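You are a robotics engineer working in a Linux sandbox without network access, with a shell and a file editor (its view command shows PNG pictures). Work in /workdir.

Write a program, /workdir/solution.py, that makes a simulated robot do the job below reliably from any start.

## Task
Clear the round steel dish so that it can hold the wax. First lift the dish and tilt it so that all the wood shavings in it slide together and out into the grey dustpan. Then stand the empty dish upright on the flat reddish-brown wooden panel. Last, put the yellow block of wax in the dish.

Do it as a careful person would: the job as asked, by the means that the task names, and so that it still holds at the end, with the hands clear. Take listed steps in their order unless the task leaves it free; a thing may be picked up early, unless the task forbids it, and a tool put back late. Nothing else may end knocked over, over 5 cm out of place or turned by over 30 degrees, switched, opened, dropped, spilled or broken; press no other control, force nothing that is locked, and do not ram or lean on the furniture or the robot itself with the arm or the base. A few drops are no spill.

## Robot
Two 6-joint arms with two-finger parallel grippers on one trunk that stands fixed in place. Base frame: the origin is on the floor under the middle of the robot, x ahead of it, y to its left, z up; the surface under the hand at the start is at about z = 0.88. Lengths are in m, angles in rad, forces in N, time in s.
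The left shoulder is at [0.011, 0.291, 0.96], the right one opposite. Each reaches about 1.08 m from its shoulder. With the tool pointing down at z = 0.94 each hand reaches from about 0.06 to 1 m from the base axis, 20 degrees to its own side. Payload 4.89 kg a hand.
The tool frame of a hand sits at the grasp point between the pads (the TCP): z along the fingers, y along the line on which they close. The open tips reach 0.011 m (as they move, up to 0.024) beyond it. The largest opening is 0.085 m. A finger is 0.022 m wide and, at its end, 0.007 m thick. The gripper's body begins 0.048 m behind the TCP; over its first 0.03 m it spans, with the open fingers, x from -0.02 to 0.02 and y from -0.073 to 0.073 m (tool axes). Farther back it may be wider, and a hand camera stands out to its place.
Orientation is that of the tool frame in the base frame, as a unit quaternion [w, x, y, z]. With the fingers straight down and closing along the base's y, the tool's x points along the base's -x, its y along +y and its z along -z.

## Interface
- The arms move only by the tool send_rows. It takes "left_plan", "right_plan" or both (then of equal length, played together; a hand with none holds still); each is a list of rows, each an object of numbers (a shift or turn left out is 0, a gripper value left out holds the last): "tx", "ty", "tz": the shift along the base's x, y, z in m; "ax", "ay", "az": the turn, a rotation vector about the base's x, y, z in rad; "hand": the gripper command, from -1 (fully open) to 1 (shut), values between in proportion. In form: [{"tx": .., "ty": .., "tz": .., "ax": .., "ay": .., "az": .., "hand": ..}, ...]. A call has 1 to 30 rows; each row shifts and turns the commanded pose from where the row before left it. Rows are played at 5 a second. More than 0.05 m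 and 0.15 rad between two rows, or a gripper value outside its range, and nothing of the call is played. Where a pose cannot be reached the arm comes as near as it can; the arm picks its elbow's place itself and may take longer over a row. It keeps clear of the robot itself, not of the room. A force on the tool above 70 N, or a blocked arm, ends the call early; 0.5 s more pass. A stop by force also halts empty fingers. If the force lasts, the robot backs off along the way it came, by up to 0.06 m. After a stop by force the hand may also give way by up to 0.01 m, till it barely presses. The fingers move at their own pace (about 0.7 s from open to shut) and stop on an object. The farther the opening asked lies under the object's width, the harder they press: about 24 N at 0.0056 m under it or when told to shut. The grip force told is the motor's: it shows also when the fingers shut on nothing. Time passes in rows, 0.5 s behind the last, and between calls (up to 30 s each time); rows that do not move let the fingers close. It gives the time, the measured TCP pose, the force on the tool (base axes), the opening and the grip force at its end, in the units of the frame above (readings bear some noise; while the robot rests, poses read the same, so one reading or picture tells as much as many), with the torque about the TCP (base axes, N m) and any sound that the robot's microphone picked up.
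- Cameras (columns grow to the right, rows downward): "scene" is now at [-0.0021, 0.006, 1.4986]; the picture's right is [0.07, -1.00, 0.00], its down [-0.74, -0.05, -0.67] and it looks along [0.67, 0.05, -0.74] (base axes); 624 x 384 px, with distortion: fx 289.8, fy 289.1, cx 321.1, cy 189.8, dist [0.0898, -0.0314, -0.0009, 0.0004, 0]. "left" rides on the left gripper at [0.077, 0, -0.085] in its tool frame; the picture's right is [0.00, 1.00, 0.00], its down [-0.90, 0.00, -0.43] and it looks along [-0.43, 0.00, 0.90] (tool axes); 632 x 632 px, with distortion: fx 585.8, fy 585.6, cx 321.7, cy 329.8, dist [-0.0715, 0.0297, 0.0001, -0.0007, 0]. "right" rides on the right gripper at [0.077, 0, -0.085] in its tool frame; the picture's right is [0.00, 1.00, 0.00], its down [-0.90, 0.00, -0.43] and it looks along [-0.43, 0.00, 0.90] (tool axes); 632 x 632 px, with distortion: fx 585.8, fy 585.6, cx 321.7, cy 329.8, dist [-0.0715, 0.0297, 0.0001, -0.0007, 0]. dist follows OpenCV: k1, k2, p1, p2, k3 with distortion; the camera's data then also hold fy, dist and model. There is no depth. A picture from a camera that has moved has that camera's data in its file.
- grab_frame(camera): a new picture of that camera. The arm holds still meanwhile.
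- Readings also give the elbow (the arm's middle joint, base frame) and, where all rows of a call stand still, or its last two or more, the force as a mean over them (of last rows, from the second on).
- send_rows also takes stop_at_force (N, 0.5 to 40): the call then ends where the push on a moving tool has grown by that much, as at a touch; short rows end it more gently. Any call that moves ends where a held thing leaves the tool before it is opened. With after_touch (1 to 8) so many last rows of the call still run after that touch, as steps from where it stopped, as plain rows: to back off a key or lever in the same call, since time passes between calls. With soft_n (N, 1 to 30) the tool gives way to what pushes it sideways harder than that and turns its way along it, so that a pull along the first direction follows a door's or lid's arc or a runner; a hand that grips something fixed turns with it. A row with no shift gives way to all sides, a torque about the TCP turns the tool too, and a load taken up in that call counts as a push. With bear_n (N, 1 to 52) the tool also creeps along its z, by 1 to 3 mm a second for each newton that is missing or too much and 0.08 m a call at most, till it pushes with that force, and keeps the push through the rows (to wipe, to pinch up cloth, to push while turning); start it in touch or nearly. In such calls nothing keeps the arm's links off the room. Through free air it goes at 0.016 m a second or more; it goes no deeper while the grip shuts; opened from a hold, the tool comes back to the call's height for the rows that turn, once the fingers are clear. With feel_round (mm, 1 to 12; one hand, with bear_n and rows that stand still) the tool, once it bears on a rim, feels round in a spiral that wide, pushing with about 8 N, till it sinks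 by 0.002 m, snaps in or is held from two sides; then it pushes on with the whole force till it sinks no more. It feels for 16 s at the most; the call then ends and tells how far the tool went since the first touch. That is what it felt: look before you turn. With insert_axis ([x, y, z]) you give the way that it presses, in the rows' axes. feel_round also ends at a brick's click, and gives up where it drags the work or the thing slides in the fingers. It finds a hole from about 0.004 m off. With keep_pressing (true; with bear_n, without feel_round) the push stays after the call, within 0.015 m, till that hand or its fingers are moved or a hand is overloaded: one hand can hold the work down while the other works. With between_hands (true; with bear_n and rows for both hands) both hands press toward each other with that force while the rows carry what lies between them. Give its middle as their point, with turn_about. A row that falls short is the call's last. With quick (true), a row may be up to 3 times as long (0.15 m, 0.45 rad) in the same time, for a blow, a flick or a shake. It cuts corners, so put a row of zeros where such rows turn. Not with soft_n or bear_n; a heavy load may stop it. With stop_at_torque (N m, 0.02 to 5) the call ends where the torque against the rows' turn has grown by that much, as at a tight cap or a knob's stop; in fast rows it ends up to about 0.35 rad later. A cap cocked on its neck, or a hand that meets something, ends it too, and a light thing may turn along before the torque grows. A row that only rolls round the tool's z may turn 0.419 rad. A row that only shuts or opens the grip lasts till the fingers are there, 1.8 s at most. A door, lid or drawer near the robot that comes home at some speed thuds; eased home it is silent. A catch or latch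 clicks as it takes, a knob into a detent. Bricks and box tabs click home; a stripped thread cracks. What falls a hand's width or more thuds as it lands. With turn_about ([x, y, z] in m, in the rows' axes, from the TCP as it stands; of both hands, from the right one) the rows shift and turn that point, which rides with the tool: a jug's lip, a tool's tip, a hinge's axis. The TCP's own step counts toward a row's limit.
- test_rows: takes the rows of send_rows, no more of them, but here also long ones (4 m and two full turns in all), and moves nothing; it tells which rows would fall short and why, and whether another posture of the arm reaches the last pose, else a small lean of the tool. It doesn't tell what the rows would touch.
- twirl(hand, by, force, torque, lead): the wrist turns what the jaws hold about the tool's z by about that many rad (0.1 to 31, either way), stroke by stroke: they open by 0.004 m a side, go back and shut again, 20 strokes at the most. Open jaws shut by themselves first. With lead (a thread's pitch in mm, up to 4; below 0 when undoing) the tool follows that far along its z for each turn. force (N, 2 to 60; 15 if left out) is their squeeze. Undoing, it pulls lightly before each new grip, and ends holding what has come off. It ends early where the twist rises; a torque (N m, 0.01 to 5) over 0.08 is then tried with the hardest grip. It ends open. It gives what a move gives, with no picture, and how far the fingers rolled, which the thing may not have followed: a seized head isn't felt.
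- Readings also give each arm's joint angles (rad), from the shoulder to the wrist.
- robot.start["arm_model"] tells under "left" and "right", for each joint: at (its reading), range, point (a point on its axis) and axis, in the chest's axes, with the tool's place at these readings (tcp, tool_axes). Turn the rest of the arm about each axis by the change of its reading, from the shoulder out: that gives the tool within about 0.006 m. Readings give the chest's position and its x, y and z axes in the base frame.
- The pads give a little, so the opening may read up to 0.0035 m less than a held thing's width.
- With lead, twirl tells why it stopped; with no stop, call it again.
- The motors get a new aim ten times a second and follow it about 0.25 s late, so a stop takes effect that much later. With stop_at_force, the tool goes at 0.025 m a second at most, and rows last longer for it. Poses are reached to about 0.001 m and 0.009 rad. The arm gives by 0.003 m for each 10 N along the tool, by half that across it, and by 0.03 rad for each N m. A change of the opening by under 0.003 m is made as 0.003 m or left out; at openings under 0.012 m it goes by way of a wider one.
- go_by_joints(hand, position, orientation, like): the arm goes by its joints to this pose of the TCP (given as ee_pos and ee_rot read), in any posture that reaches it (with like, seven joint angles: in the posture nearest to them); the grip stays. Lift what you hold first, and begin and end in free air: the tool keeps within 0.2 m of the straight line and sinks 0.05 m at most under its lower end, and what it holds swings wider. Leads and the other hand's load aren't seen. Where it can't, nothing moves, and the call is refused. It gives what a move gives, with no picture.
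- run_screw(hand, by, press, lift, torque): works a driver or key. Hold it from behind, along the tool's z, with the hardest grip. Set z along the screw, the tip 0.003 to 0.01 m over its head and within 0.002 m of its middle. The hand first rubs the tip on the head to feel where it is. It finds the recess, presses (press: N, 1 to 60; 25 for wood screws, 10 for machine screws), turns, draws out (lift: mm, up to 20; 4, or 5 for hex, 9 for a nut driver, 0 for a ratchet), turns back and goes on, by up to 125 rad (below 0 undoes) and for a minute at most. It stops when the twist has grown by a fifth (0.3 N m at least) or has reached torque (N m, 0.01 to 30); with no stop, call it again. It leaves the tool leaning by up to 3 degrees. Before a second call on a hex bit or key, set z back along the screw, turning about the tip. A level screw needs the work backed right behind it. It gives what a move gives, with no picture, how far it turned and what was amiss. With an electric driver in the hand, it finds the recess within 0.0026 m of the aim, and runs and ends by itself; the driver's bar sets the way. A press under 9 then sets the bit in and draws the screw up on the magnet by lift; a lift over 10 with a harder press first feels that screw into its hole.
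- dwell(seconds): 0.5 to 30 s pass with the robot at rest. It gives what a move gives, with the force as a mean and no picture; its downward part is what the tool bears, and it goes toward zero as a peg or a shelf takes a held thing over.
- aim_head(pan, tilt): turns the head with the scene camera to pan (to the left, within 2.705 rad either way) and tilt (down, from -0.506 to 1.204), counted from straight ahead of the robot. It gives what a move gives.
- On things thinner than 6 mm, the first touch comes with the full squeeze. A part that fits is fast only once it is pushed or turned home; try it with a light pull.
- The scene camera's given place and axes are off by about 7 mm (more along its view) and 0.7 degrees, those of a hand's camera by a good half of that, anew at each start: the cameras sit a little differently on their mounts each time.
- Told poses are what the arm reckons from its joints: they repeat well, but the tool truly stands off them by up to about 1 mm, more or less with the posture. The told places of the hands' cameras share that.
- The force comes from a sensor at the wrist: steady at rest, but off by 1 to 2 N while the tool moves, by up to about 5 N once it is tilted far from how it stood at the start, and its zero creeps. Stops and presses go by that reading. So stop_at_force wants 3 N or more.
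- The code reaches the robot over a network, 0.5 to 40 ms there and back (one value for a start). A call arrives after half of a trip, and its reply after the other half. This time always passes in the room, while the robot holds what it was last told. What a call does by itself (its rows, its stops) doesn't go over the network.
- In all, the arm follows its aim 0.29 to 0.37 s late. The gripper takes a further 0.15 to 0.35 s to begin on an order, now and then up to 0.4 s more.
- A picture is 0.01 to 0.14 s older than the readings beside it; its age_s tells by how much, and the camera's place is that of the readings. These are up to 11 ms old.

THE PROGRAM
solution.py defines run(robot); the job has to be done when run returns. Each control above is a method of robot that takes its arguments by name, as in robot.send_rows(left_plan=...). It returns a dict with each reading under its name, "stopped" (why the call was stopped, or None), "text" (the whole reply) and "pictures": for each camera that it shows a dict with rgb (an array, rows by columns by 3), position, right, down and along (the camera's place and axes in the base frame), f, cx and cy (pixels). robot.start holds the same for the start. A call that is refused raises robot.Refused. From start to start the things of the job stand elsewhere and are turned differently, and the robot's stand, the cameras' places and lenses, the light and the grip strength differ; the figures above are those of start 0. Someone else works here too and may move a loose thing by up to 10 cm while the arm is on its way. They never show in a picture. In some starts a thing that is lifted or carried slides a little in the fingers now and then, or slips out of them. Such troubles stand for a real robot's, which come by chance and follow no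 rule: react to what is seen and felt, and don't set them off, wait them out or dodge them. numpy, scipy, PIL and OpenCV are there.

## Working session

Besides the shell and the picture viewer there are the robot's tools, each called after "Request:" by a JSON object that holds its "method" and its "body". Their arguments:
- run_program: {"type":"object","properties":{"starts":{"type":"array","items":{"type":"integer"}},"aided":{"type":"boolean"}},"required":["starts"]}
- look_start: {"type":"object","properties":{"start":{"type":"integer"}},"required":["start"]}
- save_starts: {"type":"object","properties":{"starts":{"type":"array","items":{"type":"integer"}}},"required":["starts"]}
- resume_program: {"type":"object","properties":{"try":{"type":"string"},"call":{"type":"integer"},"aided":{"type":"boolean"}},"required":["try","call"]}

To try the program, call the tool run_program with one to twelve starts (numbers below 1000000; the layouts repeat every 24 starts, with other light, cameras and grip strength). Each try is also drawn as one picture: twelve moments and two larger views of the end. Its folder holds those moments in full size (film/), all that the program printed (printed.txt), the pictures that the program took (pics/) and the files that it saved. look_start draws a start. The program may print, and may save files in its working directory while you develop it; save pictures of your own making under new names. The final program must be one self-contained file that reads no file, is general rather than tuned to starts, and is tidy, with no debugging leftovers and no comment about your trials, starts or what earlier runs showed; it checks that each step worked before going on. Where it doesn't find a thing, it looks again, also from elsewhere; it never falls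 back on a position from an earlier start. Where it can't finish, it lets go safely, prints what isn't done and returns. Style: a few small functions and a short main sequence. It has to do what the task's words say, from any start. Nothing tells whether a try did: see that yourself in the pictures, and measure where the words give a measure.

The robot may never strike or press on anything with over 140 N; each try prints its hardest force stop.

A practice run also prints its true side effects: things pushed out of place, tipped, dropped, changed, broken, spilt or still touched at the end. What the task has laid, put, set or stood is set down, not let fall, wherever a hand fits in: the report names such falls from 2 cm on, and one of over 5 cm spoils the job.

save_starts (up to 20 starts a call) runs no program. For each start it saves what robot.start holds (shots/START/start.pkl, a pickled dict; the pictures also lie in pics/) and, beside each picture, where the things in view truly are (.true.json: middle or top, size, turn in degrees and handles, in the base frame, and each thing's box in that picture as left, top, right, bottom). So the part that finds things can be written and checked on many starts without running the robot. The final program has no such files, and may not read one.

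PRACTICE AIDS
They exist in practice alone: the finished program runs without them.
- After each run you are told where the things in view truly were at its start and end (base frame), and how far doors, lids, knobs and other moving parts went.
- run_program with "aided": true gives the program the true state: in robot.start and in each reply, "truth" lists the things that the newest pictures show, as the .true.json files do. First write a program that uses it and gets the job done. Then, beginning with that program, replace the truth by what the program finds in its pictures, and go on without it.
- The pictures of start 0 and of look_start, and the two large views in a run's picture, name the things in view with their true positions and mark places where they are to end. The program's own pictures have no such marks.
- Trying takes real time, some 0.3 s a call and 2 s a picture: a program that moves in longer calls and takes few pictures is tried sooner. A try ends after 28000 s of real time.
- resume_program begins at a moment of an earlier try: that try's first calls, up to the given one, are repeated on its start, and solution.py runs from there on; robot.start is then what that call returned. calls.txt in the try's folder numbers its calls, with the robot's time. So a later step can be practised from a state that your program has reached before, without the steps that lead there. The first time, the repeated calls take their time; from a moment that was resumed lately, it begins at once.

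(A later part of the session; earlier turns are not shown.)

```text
truly, at the start (base frame, m): steel oil dish middle [0.938, -0.258, 0.9], turned 148.0 degrees; dustpan middle [0.587, -0.192, 0.912], turned -178.0 degrees; wood shaving middle [0.928, -0.245, 0.896], turned 148.0 degrees; wood shaving middle [0.951, -0.262, 0.893], turned 150.0 degrees; wood shaving middle [0.923, -0.281, 0.895], turned 148.0 degrees; cherry panel middle [0.908, 0.068, 0.889], turned -50.0 degrees; beeswax block middle [0.746, 0.063, 0.891], turned -89.0 degrees; sanding block middle [0.56, 0.11, 0.895], turned -100.0 degrees
truly, at the end (base frame, m): steel oil dish middle [0.912, 0.066, 0.918], turned -159.0 degrees; dustpan middle [0.586, -0.192, 0.912], turned -178.0 degrees; wood shaving middle [0.611, -0.182, 0.891], turned -160.0 degrees; wood shaving middle [0.553, -0.193, 0.894], turned 112.0 degrees; wood shaving middle [0.579, -0.215, 0.892], turned -175.0 degrees; cherry panel middle [0.908, 0.068, 0.889], turned -50.0 degrees; beeswax block middle [0.912, 0.066, 0.916], turned -20.0 degrees; short pine board middle [0.373, 0.42, 0.89], turned 180.0 degrees
091 1.027] err [0.0003 0.0018 0.0006] [-0.001 -0.004 -0.001] F [-0.4, 0.3, 0.4] [0.02, -0.06, 0.02] w 0.0553 0.1 [0.204, 0.595, 0.0, 1.108, 1.752, 1.375, -1.346]
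t=64.3 left [0.746 0.075 0.948] err [-0.0004 -0.0006 -0.0005] [ 0.     0.003 -0.002] F [0.0, 0.7, 1.6] [-0.02, 0.01, 0.0] w 0.0553 0.1 [0.229, 0.66, 0.0, 1.21, 1.915, 1.377, -1.321]
t=66.0 left [0.746 0.074 0.944] err [ 0.0008 -0.0007  0.0003] [ 0.002  0.002 -0.002] F [-0.8, 0.2, 0.6] [0.01, -0.11, 0.03] w 0.0553 0.0 [0.23, 0.665, 0.0, 1.211, 1.923, 1.377, -1.319]
STOP stopped in row 8 (left hand): the force on the tool changed by as much as was asked; the commanded pose now lies on the row's line, as far along as the tool got
t=68.3 left [0.746 0.067 0.909] err [-0.0003  0.0013  0.0065] [ 0.002  0.002 -0.002] F [-1.4, 1.7, 2.3] [-0.13, -0.11, 0.05] w 0.0553 0.1 [0.237, 0.691, 0.0, 1.244, 1.984, 1.377, -1.312]
grip 0 0.032 21.1 [-0.3, 1.0, 0.7]
t=72.1 left [0.746 0.069 1.001] err [ 0.0001  0.     -0.0003] [ 0.001 -0.001  0.   ] F [-0.1, 0.8, -0.2] [-0.06, 0.0, -0.02] w 0.032 20.3 [0.237, 0.632, 0.0, 1.119, 1.801, 1.377, -1.307]
       beeswax block ([0.746, 0.063, 0.976], -89.0, 0)
t=75.0 left [0.906 0.068 0.991] err [-0.0006 -0.0001  0.0002] [ 0.001  0.002 -0.   ] F [-1.3, 0.7, 0.1] [-0.07, -0.16, 0.0] w 0.032 20.4 [0.243, 1.058, 0.0, 0.412, 1.663, 1.55, -0.105]
       beeswax block ([0.911, 0.065, 0.966], -20.0, 0)
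t=76.6 left [0.906 0.068 0.951] err [-0.0005  0.0001 -0.0004] [ 0.    -0.003 -0.002] F [-0.1, 0.5, 0.0] [-0.04, 0.0, 0.0] w 0.032 20.5 [0.243, 1.04, 0.0, 0.55, 1.792, 1.552, -0.105]
       beeswax block ([0.911, 0.065, 0.926], -20.0, 0)
STOP stopped in row 7 (left hand): the force on the tool changed by as much as was asked; the commanded pose now lies on the row's line, as far along as the tool got
t=78.6 left [0.906 0.068 0.923] err [0.     0.0003 0.0175] [ 0.    -0.003 -0.002] F [-0.5, -0.3, 0.3] [0.07, -0.08, 0.03] w 0.032 21.0 [0.243, 1.044, 0.0, 0.567, 1.813, 1.552, -0.105]
       steel oil dish ([0.912, 0.066, 0.918], -159.0, 0)
       beeswax block ([0.912, 0.066, 0.916], -20.0, 0)
grip 0.041 0.0412 0.1 [-0.4, -0.2, -0.3]
t=81.9 left [0.887 0.075 1.039] err [-0.0001 -0.0003  0.0005] [0. 0. 0.] F [-0.2, 0.3, -0.7] [-0.02, -0.04, -0.02] w 0.0412 0.1 [0.241, 0.97, 0.0, 0.459, 1.632, 1.552, -0.106]
t=86.4 left [0.36 0.56 1.27] err [ 0.0004  0.     -0.0002] [-0.008 -0.004  0.002] F [-0.1, 0.3, 1.3] [-0.01, 0.01, 0.03] w 0.0412 0.0 [-0.859, -0.375, 0.0, 1.534, 1.154, 1.562, -0.857]

start 13: the program ran to its end; ended at 66 s after 28 calls; force stops 0; side effects: none; picture: runs/005_start13/film.png
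truly, at the start (base frame, m): steel oil dish middle [0.914, -0.293, 0.9], turned 96.0 degrees; dustpan middle [0.493, -0.281, 0.912], turned 159.0 degrees; wood shaving middle [0.918, -0.277, 0.896], turned 96.0 degrees; wood shaving middle [0.919, -0.306, 0.893], turned 98.0 degrees; wood shaving middle [0.887, -0.296, 0.895], turned 96.0 degrees; cherry panel middle [0.918, -0.095, 0.889], turned -10.0 degrees; beeswax block middle [0.527, 0.171, 0.891], turned -43.0 degrees; sanding block middle [0.56, 0.06, 0.895], turned -100.0 degrees; diamond sharpening stone middle [0.55, 0.35, 0.893], turned -179.0 degrees; short pine board middle [0.373, 0.37, 0.89], turned 180.0 degrees; leather strop middle [0.679, 0.306, 0.888], turned 179.0 degrees
truly, at the end (base frame, m): dustpan middle [0.494, -0.278, 0.912], turned 160.0 degrees; cherry panel middle [0.918, -0.095, 0.889], turned -10.0 degrees; beeswax block middle [0.527, 0.171, 0.891], turned -39.0 degrees; sanding block middle [0.56, 0.06, 0.895], turned -100.0 degrees; diamond sharpening stone middle [0.55, 0.35, 0.893], turned -179.0 degrees; leather strop middle [0.679, 0.306, 0.888], turned 179.0 degrees; short pine board middle [0.373, 0.37, 0.89], turned 180.0 degrees; brass bench dog middle [0.428, 0.583, 0.863], turned 180.0 degrees
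 0.01] w 0.0032 26.3 [0.257, 0.712, 0.0, 1.044, 2.1, 1.728, -1.873]
       steel oil dish ([0.895, -0.096, 0.982], 119.0, 12)
t=44.4 right [ 0.876 -0.12   0.957] err [-0.0001 -0.0004  0.0014] [ 0.002 -0.005  0.005] F [-0.9, -0.2, 4.5] [0.13, 0.17, 0.06] w 0.0032 26.5 [0.237, 0.815, 0.0, 1.023, 2.185, 1.716, -1.899]
       steel oil dish ([0.926, -0.099, 0.925], 121.0, 12)
STOP stopped in row 3 (right hand): the force on the tool changed by as much as was asked; the commanded pose now lies on the row's line, as far along as the tool got
t=45.5 right [ 0.876 -0.12   0.937] err [-0.     -0.0006  0.0212] [ 0.003 -0.003  0.005] F [-0.9, 0.5, 2.0] [0.02, 0.02, 0.03] w 0.0032 26.4 [0.237, 0.813, 0.0, 1.025, 2.187, 1.714, -1.899]
       steel oil dish ([0.928, -0.099, 0.927], 119.0, 16)
grip 0.02 0.02 0.1 [-0.4, -0.1, 1.1]
t=48.5 right [ 0.84  -0.114  1.051] err [-0.0003  0.0003 -0.0001] [0. 0. 0.] F [-0.3, 0.1, 0.8] [0.01, 0.0, 0.0] w 0.02 0.0 [0.26, 0.688, 0.0, 0.995, 2.018, 1.728, -1.871]
       steel oil dish ([0.929, -0.105, 0.918], 115.0, 0)
t=52.7 right [ 0.36 -0.56  1.27] err [-0.001  -0.0001 -0.0001] [ 0.002 -0.004  0.006] F [0.0, 0.4, 0.8] [-0.05, 0.01, -0.01] w 0.02 0.1 [-0.859, -0.38, 0.0, 1.538, 1.159, 1.567, -0.864]
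PLAN (np.float64(0.00822572363090757), 'right', -0.2, 0, np.float64(0.3490658503988659))
grip 0.055 0.0547 0.0 [0.3, -0.1, 0.0]
t=58.7 right [0.506 0.19  1.027] err [-0.0001 -0.0001 -0.0005] [ 0.003 -0.001  0.002] F [-0.3, -0.4, 0.4] [0.06, -0.03, 0.03] w 0.0547 0.2 [0.826, 0.658, 0.0, 0.997, 1.658, 1.77, 1.576]
t=59.7 right [0.518 0.179 0.948] err [ 0.0004 -0.0007  0.0004] [ 0.005 -0.002  0.002] F [-0.5, 0.4, 1.0] [-0.03, -0.05, 0.01] w 0.0547 0.0 [0.801, 0.684, 0.0, 1.154, 1.848, 1.768, 1.552]
t=60.5 right [0.519 0.179 0.944] err [-0.     -0.0002  0.0003] [-0.002  0.    -0.008] F [-0.4, 0.3, 0.9] [-0.01, -0.05, 0.03] w 0.0547 0.0 [0.803, 0.693, 0.0, 1.15, 1.845, 1.772, 1.562]
t=62.7 right [0.524 0.174 0.909] err [-0.0004  0.0004  0.0005] [-0.001  0.     0.001] F [-0.3, -0.4, 0.8] [0.08, -0.03, 0.04] w 0.0547 0.1 [0.794, 0.717, 0.0, 1.203, 1.923, 1.772, 1.545]
grip 0 0.032 30.8 [-0.2, -0.2, 0.8]
STOP stopped in row 5 (right hand): the held thing left the tool; the commanded pose is now the measured one
t=66.0 right [0.523 0.174 0.995] err [ 0.0002 -0.0002 -0.0208] [ 0.002 -0.001  0.   ] F [-0.7, -0.3, 0.9] [0.05, -0.08, 0.03] w 0.0 25.0 [0.794, 0.67, 0.0, 1.112, 1.789, 1.772, 1.543]
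       beeswax block ([0.527, 0.171, 0.891], -39.0, 0)

start 17: the program ran to its end; ended at 86 s after 35 calls; force stops 0; side effects: none; picture: runs/005_start17/film.png
truly, at the start (base frame, m): steel oil dish middle [0.865, -0.197, 0.9], turned 81.0 degrees; dustpan middle [0.522, -0.118, 0.912], turned -29.0 degrees; wood shaving middle [0.874, -0.183, 0.896], turned 82.0 degrees; wood shaving middle [0.866, -0.211, 0.893], turned 83.0 degrees; wood shaving middle [0.839, -0.193, 0.895], turned 82.0 degrees; cherry panel middle [0.85, 0.343, 0.889], turned -48.0 degrees; beeswax block middle [0.84, 0.153, 0.891], turned -41.0 degrees
truly, at the end (base frame, m): steel oil dish middle [0.854, 0.345, 0.918], turned 115.0 degrees; dustpan middle [0.522, -0.118, 0.912], turned -29.0 degrees; wood shaving middle [0.614, -0.084, 0.894], turned 120.0 degrees; wood shaving middle [0.542, -0.118, 0.894], turned -4.0 degrees; wood shaving middle [0.555, -0.092, 0.892], turned -157.0 degrees; cherry panel middle [0.85, 0.343, 0.889], turned -48.0 degrees; beeswax block middle [0.854, 0.345, 0.916], turned -110.0 degrees; short pine board middle [0.323, 0.47, 0.89], turned 180.0 degrees; diamond sharpening stone middle [0.5, 0.45, 0.893], turned -179.0 degrees
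np.float64(-1.9198621771937625))
grip 0.055 0.0547 0.1 [-0.1, 0.4, 0.0]
t=63.2 left [0.84  0.153 1.027] err [ 0.0005 -0.0002  0.0006] [ 0.002 -0.007 -0.002] F [0.1, 0.1, 0.1] [-0.03, -0.01, 0.0] w 0.0547 0.0 [0.168, 0.86, 0.0, 0.628, 1.494, 1.573, -0.55]
t=64.5 left [0.84  0.153 0.948] err [ 0.0003  0.0007 -0.0005] [ 0.002 -0.001 -0.002] F [0.5, -0.2, 0.1] [0.06, 0.06, 0.01] w 0.0547 0.0 [0.166, 0.866, 0.0, 0.822, 1.689, 1.571, -0.552]
t=65.4 left [0.84  0.153 0.942] err [-0.0004 -0.0002  0.0003] [ 0.    -0.    -0.002] F [-0.2, 0.1, 0.2] [0.0, -0.04, 0.0] w 0.0547 0.0 [0.168, 0.869, 0.0, 0.829, 1.696, 1.571, -0.55]
t=67.7 left [0.84  0.153 0.908] err [-0.0003 -0.0003  0.0001] [ 0.    -0.    -0.002] F [-0.3, -0.3, 0.4] [0.07, -0.05, 0.02] w 0.0547 0.0 [0.168, 0.887, 0.0, 0.887, 1.773, 1.571, -0.55]
grip 0 0.0319 21.8 [-0.3, -0.3, 0.5]
t=71.7 left [0.84  0.153 0.993] err [-0.0002 -0.0001 -0.0003] [-0.002  0.001 -0.   ] F [-0.2, -0.3, -0.4] [0.06, -0.03, -0.04] w 0.0319 21.2 [0.168, 0.857, 0.0, 0.723, 1.58, 1.571, -0.55]
       beeswax block ([0.84, 0.152, 0.976], -41.0, 0)
t=74.6 left [0.853 0.345 0.99 ] err [-0.0003  0.0003  0.0002] [-0.003  0.     0.004] F [0.2, -0.5, -0.5] [0.08, 0.0, -0.01] w 0.0319 22.0 [-0.075, 0.766, 0.0, 0.894, 1.658, 1.569, -1.993]
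       beeswax block ([0.854, 0.345, 0.973], -110.0, 0)
t=76.3 left [0.853 0.345 0.95 ] err [ 0.0003 -0.0004 -0.0001] [-0.003  0.     0.004] F [-0.1, -0.3, -0.4] [0.06, -0.03, 0.03] w 0.0319 21.5 [-0.075, 0.784, 0.0, 0.965, 1.749, 1.569, -1.991]
       beeswax block ([0.854, 0.345, 0.933], -110.0, 0)
STOP stopped in row 10 (left hand): the force on the tool changed by as much as was asked; the commanded pose now lies on the row's line, as far along as the tool got
t=78.8 left [0.853 0.345 0.922] err [ 0.0006 -0.0002  0.0126] [ 0.003  0.002 -0.002] F [-0.2, -0.4, -0.7] [0.05, -0.04, 0.02] w 0.0319 22.0 [-0.073, 0.792, 0.0, 0.988, 1.78, 1.576, -1.995]
       steel oil dish ([0.854, 0.345, 0.918], 115.0, 0)
       beeswax block ([0.855, 0.345, 0.918], -110.0, 0)
grip 0.041 0.041 0.0 [-0.2, -0.4, -0.1]
t=82.2 left [0.854 0.344 1.034] err [-0.0002  0.0004 -0.0001] [0. 0. 0.] F [-0.7, -0.4, -0.4] [0.08, -0.1, -0.04] w 0.041 0.1 [-0.073, 0.764, 0.0, 0.782, 1.545, 1.576, -1.995]
       beeswax block ([0.854, 0.345, 0.916], -110.0, 0)
t=86.3 left [0.36 0.56 1.27] err [0.0002 0.     0.0006] [-0.002 -0.004  0.004] F [0.0, -0.1, -0.2] [0.03, 0.01, -0.01] w 0.041 0.0 [-0.857, -0.377, 0.0, 1.536, 1.159, 1.566, -0.853]

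start 18: the program ran to its end; ended at 86 s after 35 calls; force stops 0; side effects: none; picture: runs/005_start18/film.png
truly, at the start (base frame, m): steel oil dish middle [0.81, -0.253, 0.9], turned 59.0 degrees; dustpan middle [0.55, -0.245, 0.912], turned -66.0 degrees; wood shaving middle [0.823, -0.243, 0.896], turned 59.0 degrees; wood shaving middle [0.806, -0.267, 0.893], turned 61.0 degrees; wood shaving middle [0.787, -0.239, 0.895], turned 59.0 degrees; cherry panel middle [0.931, 0.219, 0.889], turned 171.0 degrees; beeswax block middle [0.782, -0.075, 0.891], turned 139.0 degrees; sanding block middle [0.56, 0.06, 0.895], turned -100.0 degrees
truly, at the end (base frame, m): steel oil dish middle [0.934, 0.225, 0.918], turned 131.0 degrees; dustpan middle [0.55, -0.245, 0.912], turned -66.0 degrees; wood shaving middle [0.562, -0.268, 0.89], turned 135.0 degrees; wood shaving middle [0.597, -0.25, 0.892], turned -160.0 degrees; cherry panel middle [0.931, 0.219, 0.889], turned 171.0 degrees; beeswax block middle [0.934, 0.225, 0.916], turned 170.0 degrees; short pine board middle [0.373, 0.37, 0.89], turned 180.0 degrees
199 0.2 [-0.853, -0.375, 0.0, 1.534, 1.155, 1.569, -0.857]
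PLAN (0.011, 'left', 0.2, 1, np.float64(2.9670597283903604))
grip 0.055 0.0549 0.2 [0.8, -1.1, -0.2]
t=64.0 left [ 0.761 -0.056  1.027] err [-0.0007 -0.0003 -0.0005] [0.005 0.004 0.002] F [0.9, -0.5, 0.6] [0.09, 0.11, -0.04] w 0.0549 0.1 [0.422, 0.78, 0.0, 0.833, 1.799, 1.517, -0.286]
t=65.1 left [ 0.773 -0.067  0.948] err [0.0004 0.0006 0.0006] [-0.004  0.002  0.   ] F [0.7, -1.2, 0.9] [0.19, 0.1, 0.03] w 0.0549 0.0 [0.426, 0.855, 0.0, 0.899, 1.946, 1.51, -0.284]
t=66.0 left [ 0.773 -0.068  0.944] err [ 0.0004 -0.0001  0.0005] [-0.004  0.001  0.001] F [0.2, -0.5, 0.5] [0.09, 0.04, -0.01] w 0.0549 0.1 [0.426, 0.86, 0.0, 0.904, 1.958, 1.511, -0.283]
t=68.2 left [ 0.779 -0.072  0.909] err [-0.0006 -0.0001  0.0004] [ 0.003 -0.002 -0.001] F [0.3, -0.8, 0.9] [0.13, 0.06, -0.01] w 0.0549 0.1 [0.433, 0.902, 0.0, 0.915, 2.011, 1.52, -0.279]
grip 0 0.0319 33.8 [0.3, -0.6, 0.5]
t=71.4 left [ 0.778 -0.072  0.995] err [-0.0001  0.0001 -0.0004] [0. 0. 0.] F [0.1, -0.5, -0.5] [0.07, 0.02, -0.02] w 0.0319 33.5 [0.431, 0.86, 0.0, 0.771, 1.826, 1.52, -0.279]
       beeswax block ([0.782, -0.075, 0.976], 139.0, 0)
t=74.4 left [0.929 0.226 0.991] err [0.0006 0.0002 0.0006] [ 0.002  0.005 -0.002] F [0.7, -1.6, 0.3] [0.21, 0.1, 0.04] w 0.0319 33.5 [0.063, 0.937, 0.0, 0.637, 1.77, 1.55, -0.112]
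       beeswax block ([0.934, 0.225, 0.973], 170.0, 0)
t=76.1 left [0.929 0.226 0.951] err [0.0002 0.     0.0002] [ 0.    -0.005  0.006] F [0.8, -0.7, 0.5] [0.12, 0.14, 0.01] w 0.0319 34.2 [0.063, 0.939, 0.0, 0.742, 1.883, 1.55, -0.103]
       beeswax block ([0.934, 0.225, 0.931], 170.0, 0)
STOP stopped in row 10 (left hand): the force on the tool changed by as much as was asked; the commanded pose now lies on the row's line, as far along as the tool got
t=78.7 left [0.929 0.226 0.923] err [0.0005 0.0001 0.0126] [ 0.    -0.005  0.006] F [1.0, -0.3, 1.4] [0.04, 0.09, 0.02] w 0.0319 34.0 [0.063, 0.946, 0.0, 0.77, 1.918, 1.55, -0.103]
       steel oil dish ([0.934, 0.225, 0.918], 131.0, 0)
       beeswax block ([0.934, 0.225, 0.916], 170.0, 0)
grip 0.041 0.0409 0.1 [0.7, -0.4, 1.2]
t=82.0 left [0.909 0.229 1.034] err [-0.0009 -0.0004 -0.0001] [0. 0. 0.] F [0.6, -1.1, -0.6] [0.15, 0.07, 0.03] w 0.0409 0.1 [0.061, 0.85, 0.0, 0.696, 1.752, 1.55, -0.106]
t=86.3 left [0.36 0.56 1.27] err [-0.0007  0.0001 -0.001 ] [-0.006 -0.002  0.002] F [0.2, -1.2, -0.4] [0.17, 0.02, 0.02] w 0.0409 0.0 [-0.859, -0.379, 0.0, 1.538, 1.157, 1.567, -0.857]

start 20: the program ran to its end; ended at 83 s after 35 calls; force stops 0; side effects: none; picture: runs/005_start20/film.png
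truly, at the start (base frame, m): steel oil dish middle [0.845, 0.103, 0.9], turned -50.0 degrees; dustpan middle [0.581, -0.141, 0.912], turned 96.0 degrees; wood shaving middle [0.85, 0.086, 0.896], turned -50.0 degrees; wood shaving middle [0.834, 0.111, 0.893], turned -48.0 degrees; wood shaving middle [0.866, 0.119, 0.895], turned -50.0 degrees; cherry panel middle [0.844, 0.365, 0.889], turned -144.0 degrees; beeswax block middle [0.767, -0.014, 0.891], turned 164.0 degrees; diamond sharpening stone middle [0.5, 0.45, 0.893], turned -179.0 degrees; sanding block middle [0.51, 0.16, 0.895], turned -100.0 degrees; leather strop middle [0.629, 0.406, 0.888], turned 179.0 degrees; short pine board middle [0.323, 0.47, 0.89], turned 180.0 degrees
truly, at the end (base frame, m): steel oil dish middle [0.846, 0.368, 0.918], turned 13.0 degrees; dustpan middle [0.581, -0.141, 0.912], turned 96.0 degrees; wood shaving middle [0.583, -0.123, 0.896], turned -147.0 degrees; wood shaving middle [0.615, -0.103, 0.89], turned -89.0 degrees; wood shaving middle [0.572, -0.097, 0.893], turned -143.0 degrees; cherry panel middle [0.844, 0.365, 0.889], turned -144.0 degrees; beeswax block middle [0.846, 0.367, 0.916], turned -180.0 degrees; short pine board middle [0.323, 0.47, 0.89], turned 180.0 degrees; diamond sharpening stone middle [0.5, 0.45, 0.893], turned -179.0 degrees
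truly, parts that move: short jack plane cam lever turns from 0 (shut) to 95 (open) degrees: -0 at the start, -0 to -0 on the way, -0 at the end
-0.1] [0.01, 0.0, 0.0] w 0.02 0.1 [-0.855, -0.38, 0.0, 1.541, 1.162, 1.564, -0.85]
PLAN (0.015, 'left', 0, 1, np.float64(-3.141592653589793))
grip 0.055 0.0548 0.1 [0.0, 0.2, 0.6]
t=60.9 left [ 0.767 -0.014  1.028] err [-0.0005 -0.0008  0.0006] [ 0.002  0.002 -0.002] F [-0.5, 0.1, 0.1] [-0.02, -0.08, 0.0] w 0.0548 0.1 [0.389, 0.888, 0.0, 0.576, 1.461, 1.573, 0.11]
t=62.1 left [ 0.767 -0.014  0.948] err [0.0002 0.0002 0.0003] [0.    0.002 0.   ] F [-0.1, 0.2, 0.7] [-0.03, -0.01, 0.01] w 0.0548 0.1 [0.387, 0.887, 0.0, 0.784, 1.669, 1.571, 0.108]
t=62.9 left [ 0.767 -0.014  0.942] err [ 0.0003  0.0001 -0.0001] [ 0. -0.  0.] F [-0.2, 0.4, 0.7] [-0.05, -0.03, 0.02] w 0.0548 0.1 [0.387, 0.888, 0.0, 0.796, 1.682, 1.571, 0.108]
t=64.9 left [ 0.767 -0.014  0.908] err [ 0.0003  0.0002 -0.0003] [0.    0.002 0.   ] F [-0.4, 0.3, 0.6] [-0.05, -0.04, 0.0] w 0.0548 0.1 [0.387, 0.904, 0.0, 0.855, 1.758, 1.571, 0.108]
grip 0 0.032 23.2 [-0.4, 0.3, 0.7]
t=68.6 left [ 0.767 -0.014  0.992] err [-0.0001 -0.0001 -0.0002] [0.    0.002 0.   ] F [-0.2, 0.1, -1.0] [-0.01, -0.04, -0.01] w 0.032 22.8 [0.389, 0.878, 0.0, 0.684, 1.562, 1.571, 0.108]
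       beeswax block ([0.767, -0.014, 0.976], 164.0, 0)
t=72.0 left [0.846 0.368 0.99 ] err [0.0001 0.0004 0.0006] [ 0.    -0.    -0.002] F [-0.2, -0.3, -0.3] [0.04, -0.03, 0.0] w 0.032 23.3 [-0.105, 0.74, 0.0, 0.937, 1.677, 1.571, -0.106]
       beeswax block ([0.846, 0.368, 0.974], 180.0, 0)
t=73.6 left [0.846 0.368 0.95 ] err [-0.0005  0.0001 -0.0001] [ 0.    -0.    -0.002] F [-0.1, 0.2, -0.2] [-0.05, -0.05, 0.01] w 0.032 23.1 [-0.105, 0.756, 0.0, 1.016, 1.772, 1.571, -0.106]
       beeswax block ([0.845, 0.368, 0.933], 180.0, 0)
STOP stopped in row 11 (left hand): the force on the tool changed by as much as was asked; the commanded pose now lies on the row's line, as far along as the tool got
t=76.2 left [0.846 0.368 0.922] err [ 0.0004 -0.0003  0.011 ] [-0.    -0.     0.006] F [-0.4, 0.1, 0.7] [-0.03, -0.04, 0.01] w 0.032 22.7 [-0.105, 0.768, 0.0, 1.037, 1.805, 1.571, -0.098]
       beeswax block ([0.846, 0.367, 0.916], -180.0, 0)
grip 0.041 0.0412 0.0 [-0.3, 0.0, 0.4]
t=79.5 left [0.846 0.368 1.032] err [-0.0008 -0.0002 -0.0003] [-0.     0.002  0.   ] F [-0.3, 0.5, -0.2] [-0.07, -0.06, -0.01] w 0.0408 0.1 [-0.105, 0.731, 0.0, 0.843, 1.574, 1.571, -0.098]
t=83.1 left [0.36 0.56 1.27] err [-0.0003 -0.0005  0.0002] [-0.004 -0.008 -0.002] F [0.2, 0.3, 0.5] [-0.03, 0.03, -0.01] w 0.0408 0.0 [-0.86, -0.382, 0.0, 1.539, 1.161, 1.56, -0.862]

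start 21: the program ran to its end; ended at 72 s after 28 calls; force stops 0; side effects: none; picture: runs/005_start21/film.png
truly, at the start (base frame, m): steel oil dish middle [0.811, -0.175, 0.9], turned 159.0 degrees; dustpan middle [0.311, -0.08, 0.912], turned -85.0 degrees; wood shaving middle [0.798, -0.164, 0.896], turned 160.0 degrees; wood shaving middle [0.825, -0.177, 0.893], turned 161.0 degrees; wood shaving middle [0.801, -0.2, 0.895], turned 159.0 degrees; cherry panel middle [0.818, 0.191, 0.889], turned 18.0 degrees; beeswax block middle [0.778, 0.012, 0.891], turned -174.0 degrees; sanding block middle [0.51, 0.16, 0.895], turned -100.0 degrees
truly, at the end (base frame, m): steel oil dish middle [0.82, 0.19, 0.918], turned -145.0 degrees; dustpan middle [0.311, -0.08, 0.912], turned -85.0 degrees; wood shaving middle [0.347, -0.145, 0.894], turned 1.0 degrees; wood shaving middle [0.336, -0.123, 0.89], turned 155.0 degrees; wood shaving middle [0.298, -0.128, 0.894], turned 76.0 degrees; cherry panel middle [0.818, 0.191, 0.889], turned 18.0 degrees; beeswax block middle [0.871, -0.007, 0.891], turned -177.0 degrees; sanding block middle [0.51, 0.16, 0.895], turned -100.0 degrees
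, 0.74, 2.087, 1.599, -2.208]
       steel oil dish ([0.82, 0.19, 0.93], -145.0, 2)
STOP stopped in row 8 (right hand): the force on the tool changed by as much as was asked; the commanded pose now lies on the row's line, as far along as the tool got
t=47.1 right [0.798 0.146 0.937] err [0.0002 0.0001 0.0097] [0.005 0.007 0.003] F [0.9, -0.2, 1.3] [0.01, 0.14, 0.03] w 0.0052 30.2 [0.515, 0.981, 0.0, 0.745, 2.094, 1.593, -2.206]
       steel oil dish ([0.82, 0.19, 0.92], -145.0, 2)
grip 0.02 0.02 0.1 [1.1, 0.0, 0.6]
t=50.2 right [0.766 0.13  1.039] err [ 0.0003 -0.0002 -0.0004] [0. 0. 0.] F [1.4, 0.0, 0.1] [0.02, 0.18, 0.03] w 0.02 0.1 [0.518, 0.829, 0.0, 0.789, 1.986, 1.593, -2.204]
       steel oil dish ([0.82, 0.19, 0.918], -145.0, 0)
t=55.5 right [ 0.36 -0.56  1.27] err [ 0.0003  0.0001 -0.0012] [ 0.     0.008 -0.002] F [0.4, -0.1, -0.3] [0.01, 0.07, -0.01] w 0.02 0.1 [-0.85, -0.375, 0.0, 1.538, 1.157, 1.576, -0.848]
PLAN (0.015, 'left', 0, 0, np.float64(-2.0943951023931953))
grip 0.055 0.0552 0.1 [0.1, 0.2, 0.3]
t=63.2 left [0.778 0.012 1.027] err [-0.0002 -0.0013  0.0005] [0.006 0.    0.001] F [-0.5, 0.4, 0.6] [-0.04, -0.08, 0.01] w 0.0552 0.1 [0.356, 0.874, 0.0, 0.6, 1.471, 1.574, -2.677]
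t=64.4 left [0.778 0.012 0.948] err [ 0.0006 -0.0001  0.    ] [-0.006  0.004 -0.003] F [-0.1, -0.3, 0.6] [0.05, -0.03, 0.02] w 0.0552 0.0 [0.353, 0.873, 0.0, 0.808, 1.681, 1.566, -2.69]
       beeswax block ([0.799, 0.005, 0.891], -172.0, 0)
t=65.5 left [0.799 0.005 0.942] err [-0.0004  0.0007  0.0002] [ 0.    -0.006  0.005] F [0.6, 0.4, -0.3] [-0.05, 0.09, 0.01] w 0.0552 0.0 [0.353, 0.941, 0.0, 0.696, 1.642, 1.574, -2.642]
       beeswax block ([0.868, -0.017, 0.891], -171.0, 0)
STOP stopped in row 14 (left hand): the force on the tool changed by as much as was asked; the commanded pose now lies on the row's line, as far along as the tool got
t=68.7 left [ 0.868 -0.017  0.908] err [-0.0228  0.0076  0.0113] [ 0.002  0.004 -0.013] F [0.7, 0.1, -0.2] [-0.02, 0.06, 0.01] w 0.0552 0.1 [0.351, 1.201, 0.0, 0.246, 1.443, 1.571, -2.646]
       beeswax block ([0.877, -0.01, 0.891], -176.0, 0)
grip 0 0.0332 33.1 [-0.3, -0.1, 1.9]
STOP stopped in row 4 (left hand): the held thing left the tool; the commanded pose is now the measured one
t=71.7 left [ 0.845 -0.009  1.005] err [-0.001   0.0006 -0.0501] [-0.004 -0.006 -0.   ] F [-0.1, -0.3, 0.0] [0.05, -0.02, 0.0] w 0.0 18.9 [0.349, 1.269, 0.0, 0.019, 1.292, 1.571, -2.639]
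       beeswax block ([0.871, -0.007, 0.891], -177.0, 0)
```

```bash
cd /workdir; for s in 6 13 11; do echo == $s; sed -E 's/err \[[^]]*\] \[[^]]*\] //; s/np.float64//g' runs/005_start$s/printed.txt | cut -c1-170 | head -$([ $s = 6 ] && echo 44 || echo 34); done; grep -h shav runs/005_*/printed.txt
```

```text
== 6
       steel oil dish ([0.491, 0.234, 0.9], -125.0, 0)
       dustpan ([0.713, 0.28, 0.912], -93.0, 0)
       cherry panel ([0.271, -0.233, 0.889], -95.0, 0)
       beeswax block ([0.35, 0.083, 0.891], 52.0, 0)
STOP stopped in row 12 (right hand): the arm was blocked; the commanded pose is now the measured one
t=3.5 right [ 0.36 -0.56  1.27] F [0.3, 0.0, 0.1] [0.03, 0.06, -0.01] w 0.0851 0.1 [-0.805, -0.391, 0.0, 1.548, 1.159, 1.564, -0.801]
       cherry panel ([0.314, -0.255, 0.889], -76.0, 0)
STOP stopped in row 2 (right hand): the arm was blocked (upper arm on something outside); the commanded pose is now the measured one
t=4.3 left [0.36 0.56 1.27] F [0.0, -0.5, 0.0] [0.08, -0.02, -0.02] w 0.0851 0.0 [0.035, -0.295, 0.0, 1.426, 1.131, 1.573, 0.035]
PLAN (0.009999999999999998, 'left', -0.25, -1, (2.6179938779914944), (1.3089969389957472), (-1.0471975511965976)) panyaw -1.6231562043547265
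grip 0.026 0.0263 0.1 [0.0, -0.4, -0.5]
t=9.7 left [0.577 0.221 1.038] F [1.8, -0.3, -0.5] [0.02, 0.27, 0.02] w 0.0263 0.1 [0.178, 0.354, 0.0, 1.368, 1.363, 1.691, 1.958]
t=10.9 left [0.552 0.236 0.964] F [0.9, -0.5, 0.2] [0.05, 0.09, -0.02] w 0.0263 0.1 [0.159, 0.328, 0.0, 1.606, 1.585, 1.698, 1.939]
t=11.8 left [0.551 0.237 0.959] F [1.4, -0.4, 0.2] [0.04, 0.17, -0.01] w 0.0263 0.2 [0.162, 0.328, 0.0, 1.62, 1.599, 1.705, 1.944]
t=13.8 left [0.54  0.243 0.927] F [1.1, 1.1, 0.7] [-0.18, 0.1, 0.07] w 0.0263 0.0 [0.155, 0.333, 0.0, 1.702, 1.688, 1.707, 1.937]
grip 0 0.0044 38.4 [1.5, 0.1, 0.0]
t=17.2 left [0.568 0.227 1.012] F [1.6, -0.9, -1.0] [0.12, 0.17, -0.03] w 0.0044 38.3 [0.175, 0.34, 0.0, 1.457, 1.443, 1.7, 1.953]
       steel oil dish ([0.52, 0.219, 0.989], -128.0, 3)
t=20.0 left [0.715 0.134 1.012] F [0.7, -0.7, -2.3] [0.13, 0.06, 0.04] w 0.0041 37.7 [0.346, 0.593, 0.0, 1.161, 1.714, 1.937, 0.799]
       steel oil dish ([0.697, 0.18, 0.987], 156.0, 3)
t=20.9 left [0.715 0.134 1.012] F [1.1, -0.2, -2.5] [0.08, 0.11, 0.06] w 0.0041 38.2 [0.347, 0.588, 0.0, 1.173, 1.728, 1.948, 0.801]
       steel oil dish ([0.696, 0.181, 0.987], 156.0, 3)
t=27.1 left [0.731 0.193 0.994] F [-1.9, 0.9, 1.5] [0.16, -0.27, 0.24] w 0.0041 37.4 [-0.11, 0.597, 0.0, 1.274, 1.496, 0.815, 0.194]
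       steel oil dish ([0.7, 0.193, 0.949], 161.0, 66)
t=31.4 left [0.749 0.261 0.985] F [-7.7, 1.0, 13.8] [1.14, 0.43, 0.74] w 0.0037 37.5 [-0.276, 1.098, 0.0, 0.707, 0.054, 0.541, -0.998]
       steel oil dish ([0.71, 0.228, 0.963], 171.0, 111)
       dustpan ([0.713, 0.281, 0.912], -93.0, 1)
   shav(pan frame) [([0.022, -0.015], 0.895), ([-0.011, 0.044], 0.894), ([0.019, 0.013], 0.893)]
t=36.4 left [0.715 0.134 1.032] F [1.1, -0.4, -1.7] [0.09, 0.13, 0.07] w 0.0037 37.3 [0.342, 0.581, 0.0, 1.133, 1.679, 1.927, 0.785]
       steel oil dish ([0.698, 0.181, 1.003], 154.0, 5)
       dustpan ([0.714, 0.282, 0.912], -93.0, 0)
t=41.1 left [ 0.253 -0.213  1.019] F [-1.0, 0.4, 0.2] [0.04, -0.09, 0.02] w 0.0033 37.7 [1.073, 0.265, 0.0, 1.735, 2.372, 1.573, -0.834]
       steel oil dish ([0.298, -0.239, 0.983], 18.0, 11)
t=42.7 left [ 0.267 -0.239  0.957] F [-2.4, 0.5, 2.8] [0.11, -0.25, 0.09] w 0.0033 37.2 [1.077, 0.394, 0.0, 1.731, 2.503, 1.59, -0.836]
       steel oil dish ([0.314, -0.264, 0.924], 18.0, 10)
STOP stopped in row 3 (left hand): the force on the tool changed by as much as was asked; the commanded pose now lies on the row's line, as far along as the tool got
t=43.8 left [ 0.267 -0.239  0.937] F [-1.2, 0.5, 0.3] [-0.02, -0.2, 0.05] w 0.0033 38.0 [1.077, 0.394, 0.0, 1.735, 2.506, 1.588, -0.836]
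       steel oil dish ([0.314, -0.263, 0.924], 18.0, 11)
grip 0.02 0.02 0.1 [-2.0, 1.1, 0.3]
t=46.6 left [ 0.249 -0.207  1.05 ] F [-1.1, 0.0, -0.2] [0.03, -0.16, 0.05] w 0.02 0.1 [1.075, 0.22, 0.0, 1.703, 2.297, 1.581, -0.836]
       steel oil dish ([0.313, -0.265, 0.918], 17.0, 0)
STOP stopped in row 21 (right hand): the arm was blocked; the commanded pose is now the measured one
t=52.7 left [0.36 0.56 1.27] F [-1.0, -0.3, 0.4] [0.06, -0.14, 0.0] w 0.02 0.0 [-0.81, -0.421, 0.0, 1.58, 1.166, 1.56, -0.869]
PLAN (0.015, 'left', 0, 0, (-2.9670597283903604))
== 13
       steel oil dish ([0.914, -0.293, 0.9], 96.0, 0)
       dustpan ([0.493, -0.281, 0.912], 159.0, 0)
       cherry panel ([0.918, -0.095, 0.889], -10.0, 0)
       beeswax block ([0.527, 0.171, 0.891], -43.0, 0)
t=2.5 right [ 0.36 -0.56  1.27] F [0.0, -0.1, 0.3] [0.02, 0.01, -0.01] w 0.0851 0.1 [-0.855, -0.379, 0.0, 1.538, 1.157, 1.567, -0.855]
t=5.4 left [0.36 0.56 1.27] F [0.1, 0.0, -0.6] [0.02, 0.02, 0.01] w 0.0851 0.1 [-0.857, -0.377, 0.0, 1.538, 1.159, 1.567, -0.859]
PLAN (0.009999999999999998, 'right', -0.25, 1, (-0.6981317007977318), (-0.8726646259971648), (-0.17453292519943295)) panyaw 2.775073510670984
grip 0.026 0.0265 0.1 [-0.5, -0.2, -0.5]
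t=11.0 right [ 0.831 -0.266  1.038] F [-0.6, 0.6, 1.1] [-0.04, -0.05, 0.01] w 0.0265 0.1 [0.108, 0.606, 0.0, 1.147, 2.009, 1.843, -1.51]
t=12.2 right [ 0.853 -0.284  0.964] F [0.1, 0.7, 1.2] [-0.05, 0.05, -0.01] w 0.0265 0.1 [0.079, 0.689, 0.0, 1.21, 2.176, 1.826, -1.546]
t=13.0 right [ 0.855 -0.285  0.959] F [-0.4, 0.4, 1.5] [-0.01, -0.01, 0.01] w 0.0265 0.1 [0.079, 0.698, 0.0, 1.206, 2.18, 1.829, -1.538]
t=15.4 right [ 0.865 -0.294  0.927] F [0.6, 0.1, 1.3] [0.03, 0.12, 0.0] w 0.0265 0.0 [0.065, 0.747, 0.0, 1.206, 2.224, 1.824, -1.552]
grip 0 0.0039 27.2 [-0.1, 0.2, 1.2]
t=19.0 right [ 0.839 -0.272  1.012] F [0.4, 0.5, 0.0] [-0.03, 0.12, -0.02] w 0.0039 27.0 [0.098, 0.628, 0.0, 1.185, 2.082, 1.834, -1.52]
       steel oil dish ([0.887, -0.275, 0.988], 93.0, 3)
t=22.8 right [ 0.368 -0.208  1.012] F [-0.5, 0.3, 1.1] [0.04, 0.01, 0.03] w 0.0037 27.1 [0.469, -0.274, 0.0, 2.213, 2.03, 1.929, -0.96]
       steel oil dish ([0.416, -0.222, 0.984], 81.0, 7)
t=23.6 right [ 0.368 -0.208  1.012] F [-0.2, 0.2, 0.1] [0.04, 0.03, 0.03] w 0.0037 26.5 [0.478, -0.272, 0.0, 2.211, 2.023, 1.939, -0.944]
       steel oil dish ([0.415, -0.222, 0.985], 81.0, 7)
t=29.6 right [ 0.407 -0.255  0.994] F [-0.5, -0.4, -2.3] [0.14, 0.05, -0.07] w 0.0037 26.7 [-0.23, 0.021, 0.0, 1.972, 1.278, 1.115, -1.813]
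       steel oil dish ([0.422, -0.229, 0.946], 65.0, 63)
t=34.0 right [ 0.452 -0.309  0.985] F [-1.5, 1.5, -2.1] [0.17, 0.2, 0.09] w 0.0037 26.8 [-0.379, 0.613, 0.0, 1.648, 0.567, 1.079, -2.34]
       steel oil dish ([0.444, -0.257, 0.96], 31.0, 110)
       dustpan ([0.494, -0.278, 0.912], 160.0, 0)
   shav(pan frame) [([0.011, -0.009], 0.894), ([0.037, 0.023], 0.89), ([0.011, 0.021], 0.892)]
t=38.8 right [ 0.368 -0.208  1.032] F [0.0, 0.4, 0.7] [0.01, 0.07, 0.02] w 0.0032 26.5 [0.471, -0.293, 0.0, 2.168, 1.963, 1.93, -0.953]
       steel oil dish ([0.417, -0.225, 1.003], 79.0, 12)
t=42.8 right [ 0.847 -0.115  1.019] F [-0.5, -0.1, 0.1] [0.01, -0.01, 0.01] w 0.0032 26.3 [0.257, 0.712, 0.0, 1.044, 2.1, 1.728, -1.873]
       steel oil dish ([0.895, -0.096, 0.982], 119.0, 12)
t=44.4 right [ 0.876 -0.12   0.957] F [-0.9, -0.2, 4.5] [0.13, 0.17, 0.06] w 0.0032 26.5 [0.237, 0.815, 0.0, 1.023, 2.185, 1.716, -1.899]
       steel oil dish ([0.926, -0.099, 0.925], 121.0, 12)
STOP stopped in row 3 (right hand): the force on the tool changed by as much as was asked; the commanded pose now lies on the row's line, as far along as the tool got
t=45.5 right [ 0.876 -0.12   0.937] F [-0.9, 0.5, 2.0] [0.02, 0.02, 0.03] w 0.0032 26.4 [0.237, 0.813, 0.0, 1.025, 2.187, 1.714, -1.899]
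       steel oil dish ([0.928, -0.099, 0.927], 119.0, 16)
== 11
       steel oil dish ([0.938, -0.258, 0.9], 148.0, 0)
       dustpan ([0.587, -0.192, 0.912], -178.0, 0)
       cherry panel ([0.908, 0.068, 0.889], -50.0, 0)
       beeswax block ([0.746, 0.063, 0.891], -89.0, 0)
t=2.5 right [ 0.36 -0.56  1.27] F [-0.7, 0.4, 0.6] [-0.05, -0.09, -0.01] w 0.0852 0.1 [-0.857, -0.377, 0.0, 1.534, 1.155, 1.567, -0.855]
t=5.7 left [0.36 0.56 1.27] F [-0.4, -0.4, 0.0] [0.08, -0.04, -0.01] w 0.0852 0.0 [-0.855, -0.379, 0.0, 1.536, 1.157, 1.567, -0.857]
PLAN (0.009999999999999998, 'right', -0.25, 1, (-0.6981317007977318), (-0.17453292519943295), (0.2617993877991494)) panyaw -3.1066860685499065
grip 0.026 0.0264 0.0 [-0.1, 0.3, 0.4]
t=12.4 right [ 0.855 -0.231  1.038] F [-1.6, -0.5, 1.1] [0.1, -0.16, 0.07] w 0.0264 0.2 [0.148, 0.691, 0.0, 1.007, 1.955, 1.845, -1.466]
t=14.3 right [ 0.877 -0.249  0.964] F [-1.3, -0.6, 0.3] [0.1, -0.16, 0.07] w 0.0264 0.0 [0.126, 0.775, 0.0, 1.054, 2.086, 1.847, -1.494]
t=15.1 right [ 0.879 -0.25   0.959] F [-1.5, 0.5, 1.3] [0.0, -0.13, 0.04] w 0.0264 0.0 [0.12, 0.78, 0.0, 1.054, 2.093, 1.836, -1.496]
t=17.4 right [ 0.889 -0.259  0.927] F [-1.2, -0.1, 1.9] [0.09, -0.08, 0.05] w 0.0264 0.1 [0.108, 0.819, 0.0, 1.079, 2.169, 1.833, -1.517]
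grip 0 0.0044 17.9 [-1.4, 0.1, 1.7]
t=21.0 right [ 0.863 -0.237  1.012] F [-1.0, -0.2, 0.2] [0.07, -0.08, 0.04] w 0.0044 17.5 [0.141, 0.716, 0.0, 1.031, 2.0, 1.848, -1.478]
       steel oil dish ([0.912, -0.239, 0.988], 146.0, 2)
t=24.7 right [ 0.442 -0.207  1.012] F [-0.4, -0.6, 1.4] [0.1, 0.08, 0.04] w 0.0044 17.9 [0.295, -0.236, 0.0, 2.253, 2.353, 1.737, -1.838]
       steel oil dish ([0.486, -0.183, 0.988], 176.0, 3)
t=25.5 right [ 0.442 -0.207  1.012] F [-0.7, -0.6, 1.3] [0.09, 0.02, 0.04] w 0.0044 17.9 [0.293, -0.236, 0.0, 2.251, 2.353, 1.737, -1.838]
t=31.6 right [ 0.502 -0.217  0.994] F [1.3, 0.5, -2.0] [-0.06, 0.27, 0.08] w 0.0044 17.6 [0.059, 0.443, 0.0, 1.419, 1.051, 1.398, -2.124]
       steel oil dish ([0.5, -0.186, 0.95], -174.0, 67)
t=36.0 right [ 0.571 -0.229  0.985] F [1.2, -1.8, 6.1] [0.03, -0.54, -0.15] w 0.0044 17.8 [0.021, 1.103, 0.0, 0.693, 0.126, 1.377, -2.302]
       steel oil dish ([0.538, -0.192, 0.964], -25.0, 115)
       dustpan ([0.586, -0.192, 0.912], -178.0, 0)
   shav(pan frame) [([-0.025, -0.009], 0.891), ([0.033, -0.0], 0.894), ([0.008, 0.023], 0.892)]
t=41.0 right [ 0.442 -0.207  1.032] F [-1.0, -0.5, 1.8] [0.08, 0.06, 0.03] w 0.0044 17.7 [0.29, -0.26, 0.0, 2.213, 2.283, 1.73, -1.838]
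       steel oil dish ([0.485, -0.183, 1.006], 176.0, 2)
t=45.0 right [0.852 0.02  1.019] F [-1.2, -1.2, 1.9] [0.09, 0.0, 0.04] w 0.0044 18.2 [0.368, 0.871, 0.0, 0.768, 2.014, 1.609, -2.19]
       steel oil dish ([0.882, 0.059, 0.994], -158.0, 3)
t=46.6 right [0.88  0.027 0.957] F [-1.5, -1.0, 1.3] [0.08, -0.05, 0.04] w 0.0044 17.7 [0.367, 0.993, 0.0, 0.698, 2.063, 1.613, -2.183]
       steel oil dish ([0.911, 0.066, 0.933], -159.0, 3)
STOP stopped in row 9 (right hand): the force on the tool changed by as much as was asked; the commanded pose now lies on the row's line, as far along as the tool got
t=49.0 right [0.88  0.027 0.937] F [-0.2, -1.4, 3.2] [0.15, 0.09, 0.07] w 0.0044 18.1 [0.365, 1.004, 0.0, 0.705, 2.07, 1.609, -2.183]
       steel oil dish ([0.911, 0.066, 0.92], -159.0, 2)
grip 0.02 0.02 0.0 [-0.3, -1.2, 2.1]
   shav(pan frame) [([-0.002, 0.029], 0.892), ([0.042, -0.005], 0.894), ([0.013, -0.029], 0.893)]
   shav(pan frame) [([0.086, 0.003], 0.892), ([0.062, 0.029], 0.89), ([0.032, 0.034], 0.892)]
   shav(pan frame) [([-0.025, -0.009], 0.891), ([0.033, -0.0], 0.894), ([0.008, 0.023], 0.892)]
   shav(pan frame) [([0.011, -0.009], 0.894), ([0.037, 0.023], 0.89), ([0.011, 0.021], 0.892)]
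   shav(pan frame) [([0.064, 0.074], 0.894), ([0.017, 0.01], 0.894), ([0.016, 0.039], 0.892)]
   shav(pan frame) [([-0.028, 0.043], 0.894), ([0.026, 0.002], 0.89), ([0.024, 0.041], 0.892)]
   shav(pan frame) [([-0.003, -0.032], 0.892), ([0.056, -0.03], 0.89), ([0.044, -0.008], 0.894)]
   shav(pan frame) [([0.018, -0.004], 0.896), ([0.034, -0.038], 0.89), ([0.045, 0.004], 0.893)]
   shav(pan frame) [([0.068, 0.03], 0.894), ([0.045, 0.021], 0.89), ([0.047, -0.017], 0.894)]
   shav(pan frame) [([-0.021, -0.034], 0.892), ([0.003, -0.005], 0.89), ([0.005, -0.028], 0.892)]
   shav(pan frame) [([0.022, -0.015], 0.895), ([-0.011, 0.044], 0.894), ([0.019, 0.013], 0.893)]
   shav(pan frame) [([0.014, -0.039], 0.894), ([0.022, -0.017], 0.89), ([-0.025, -0.012], 0.892)]
```

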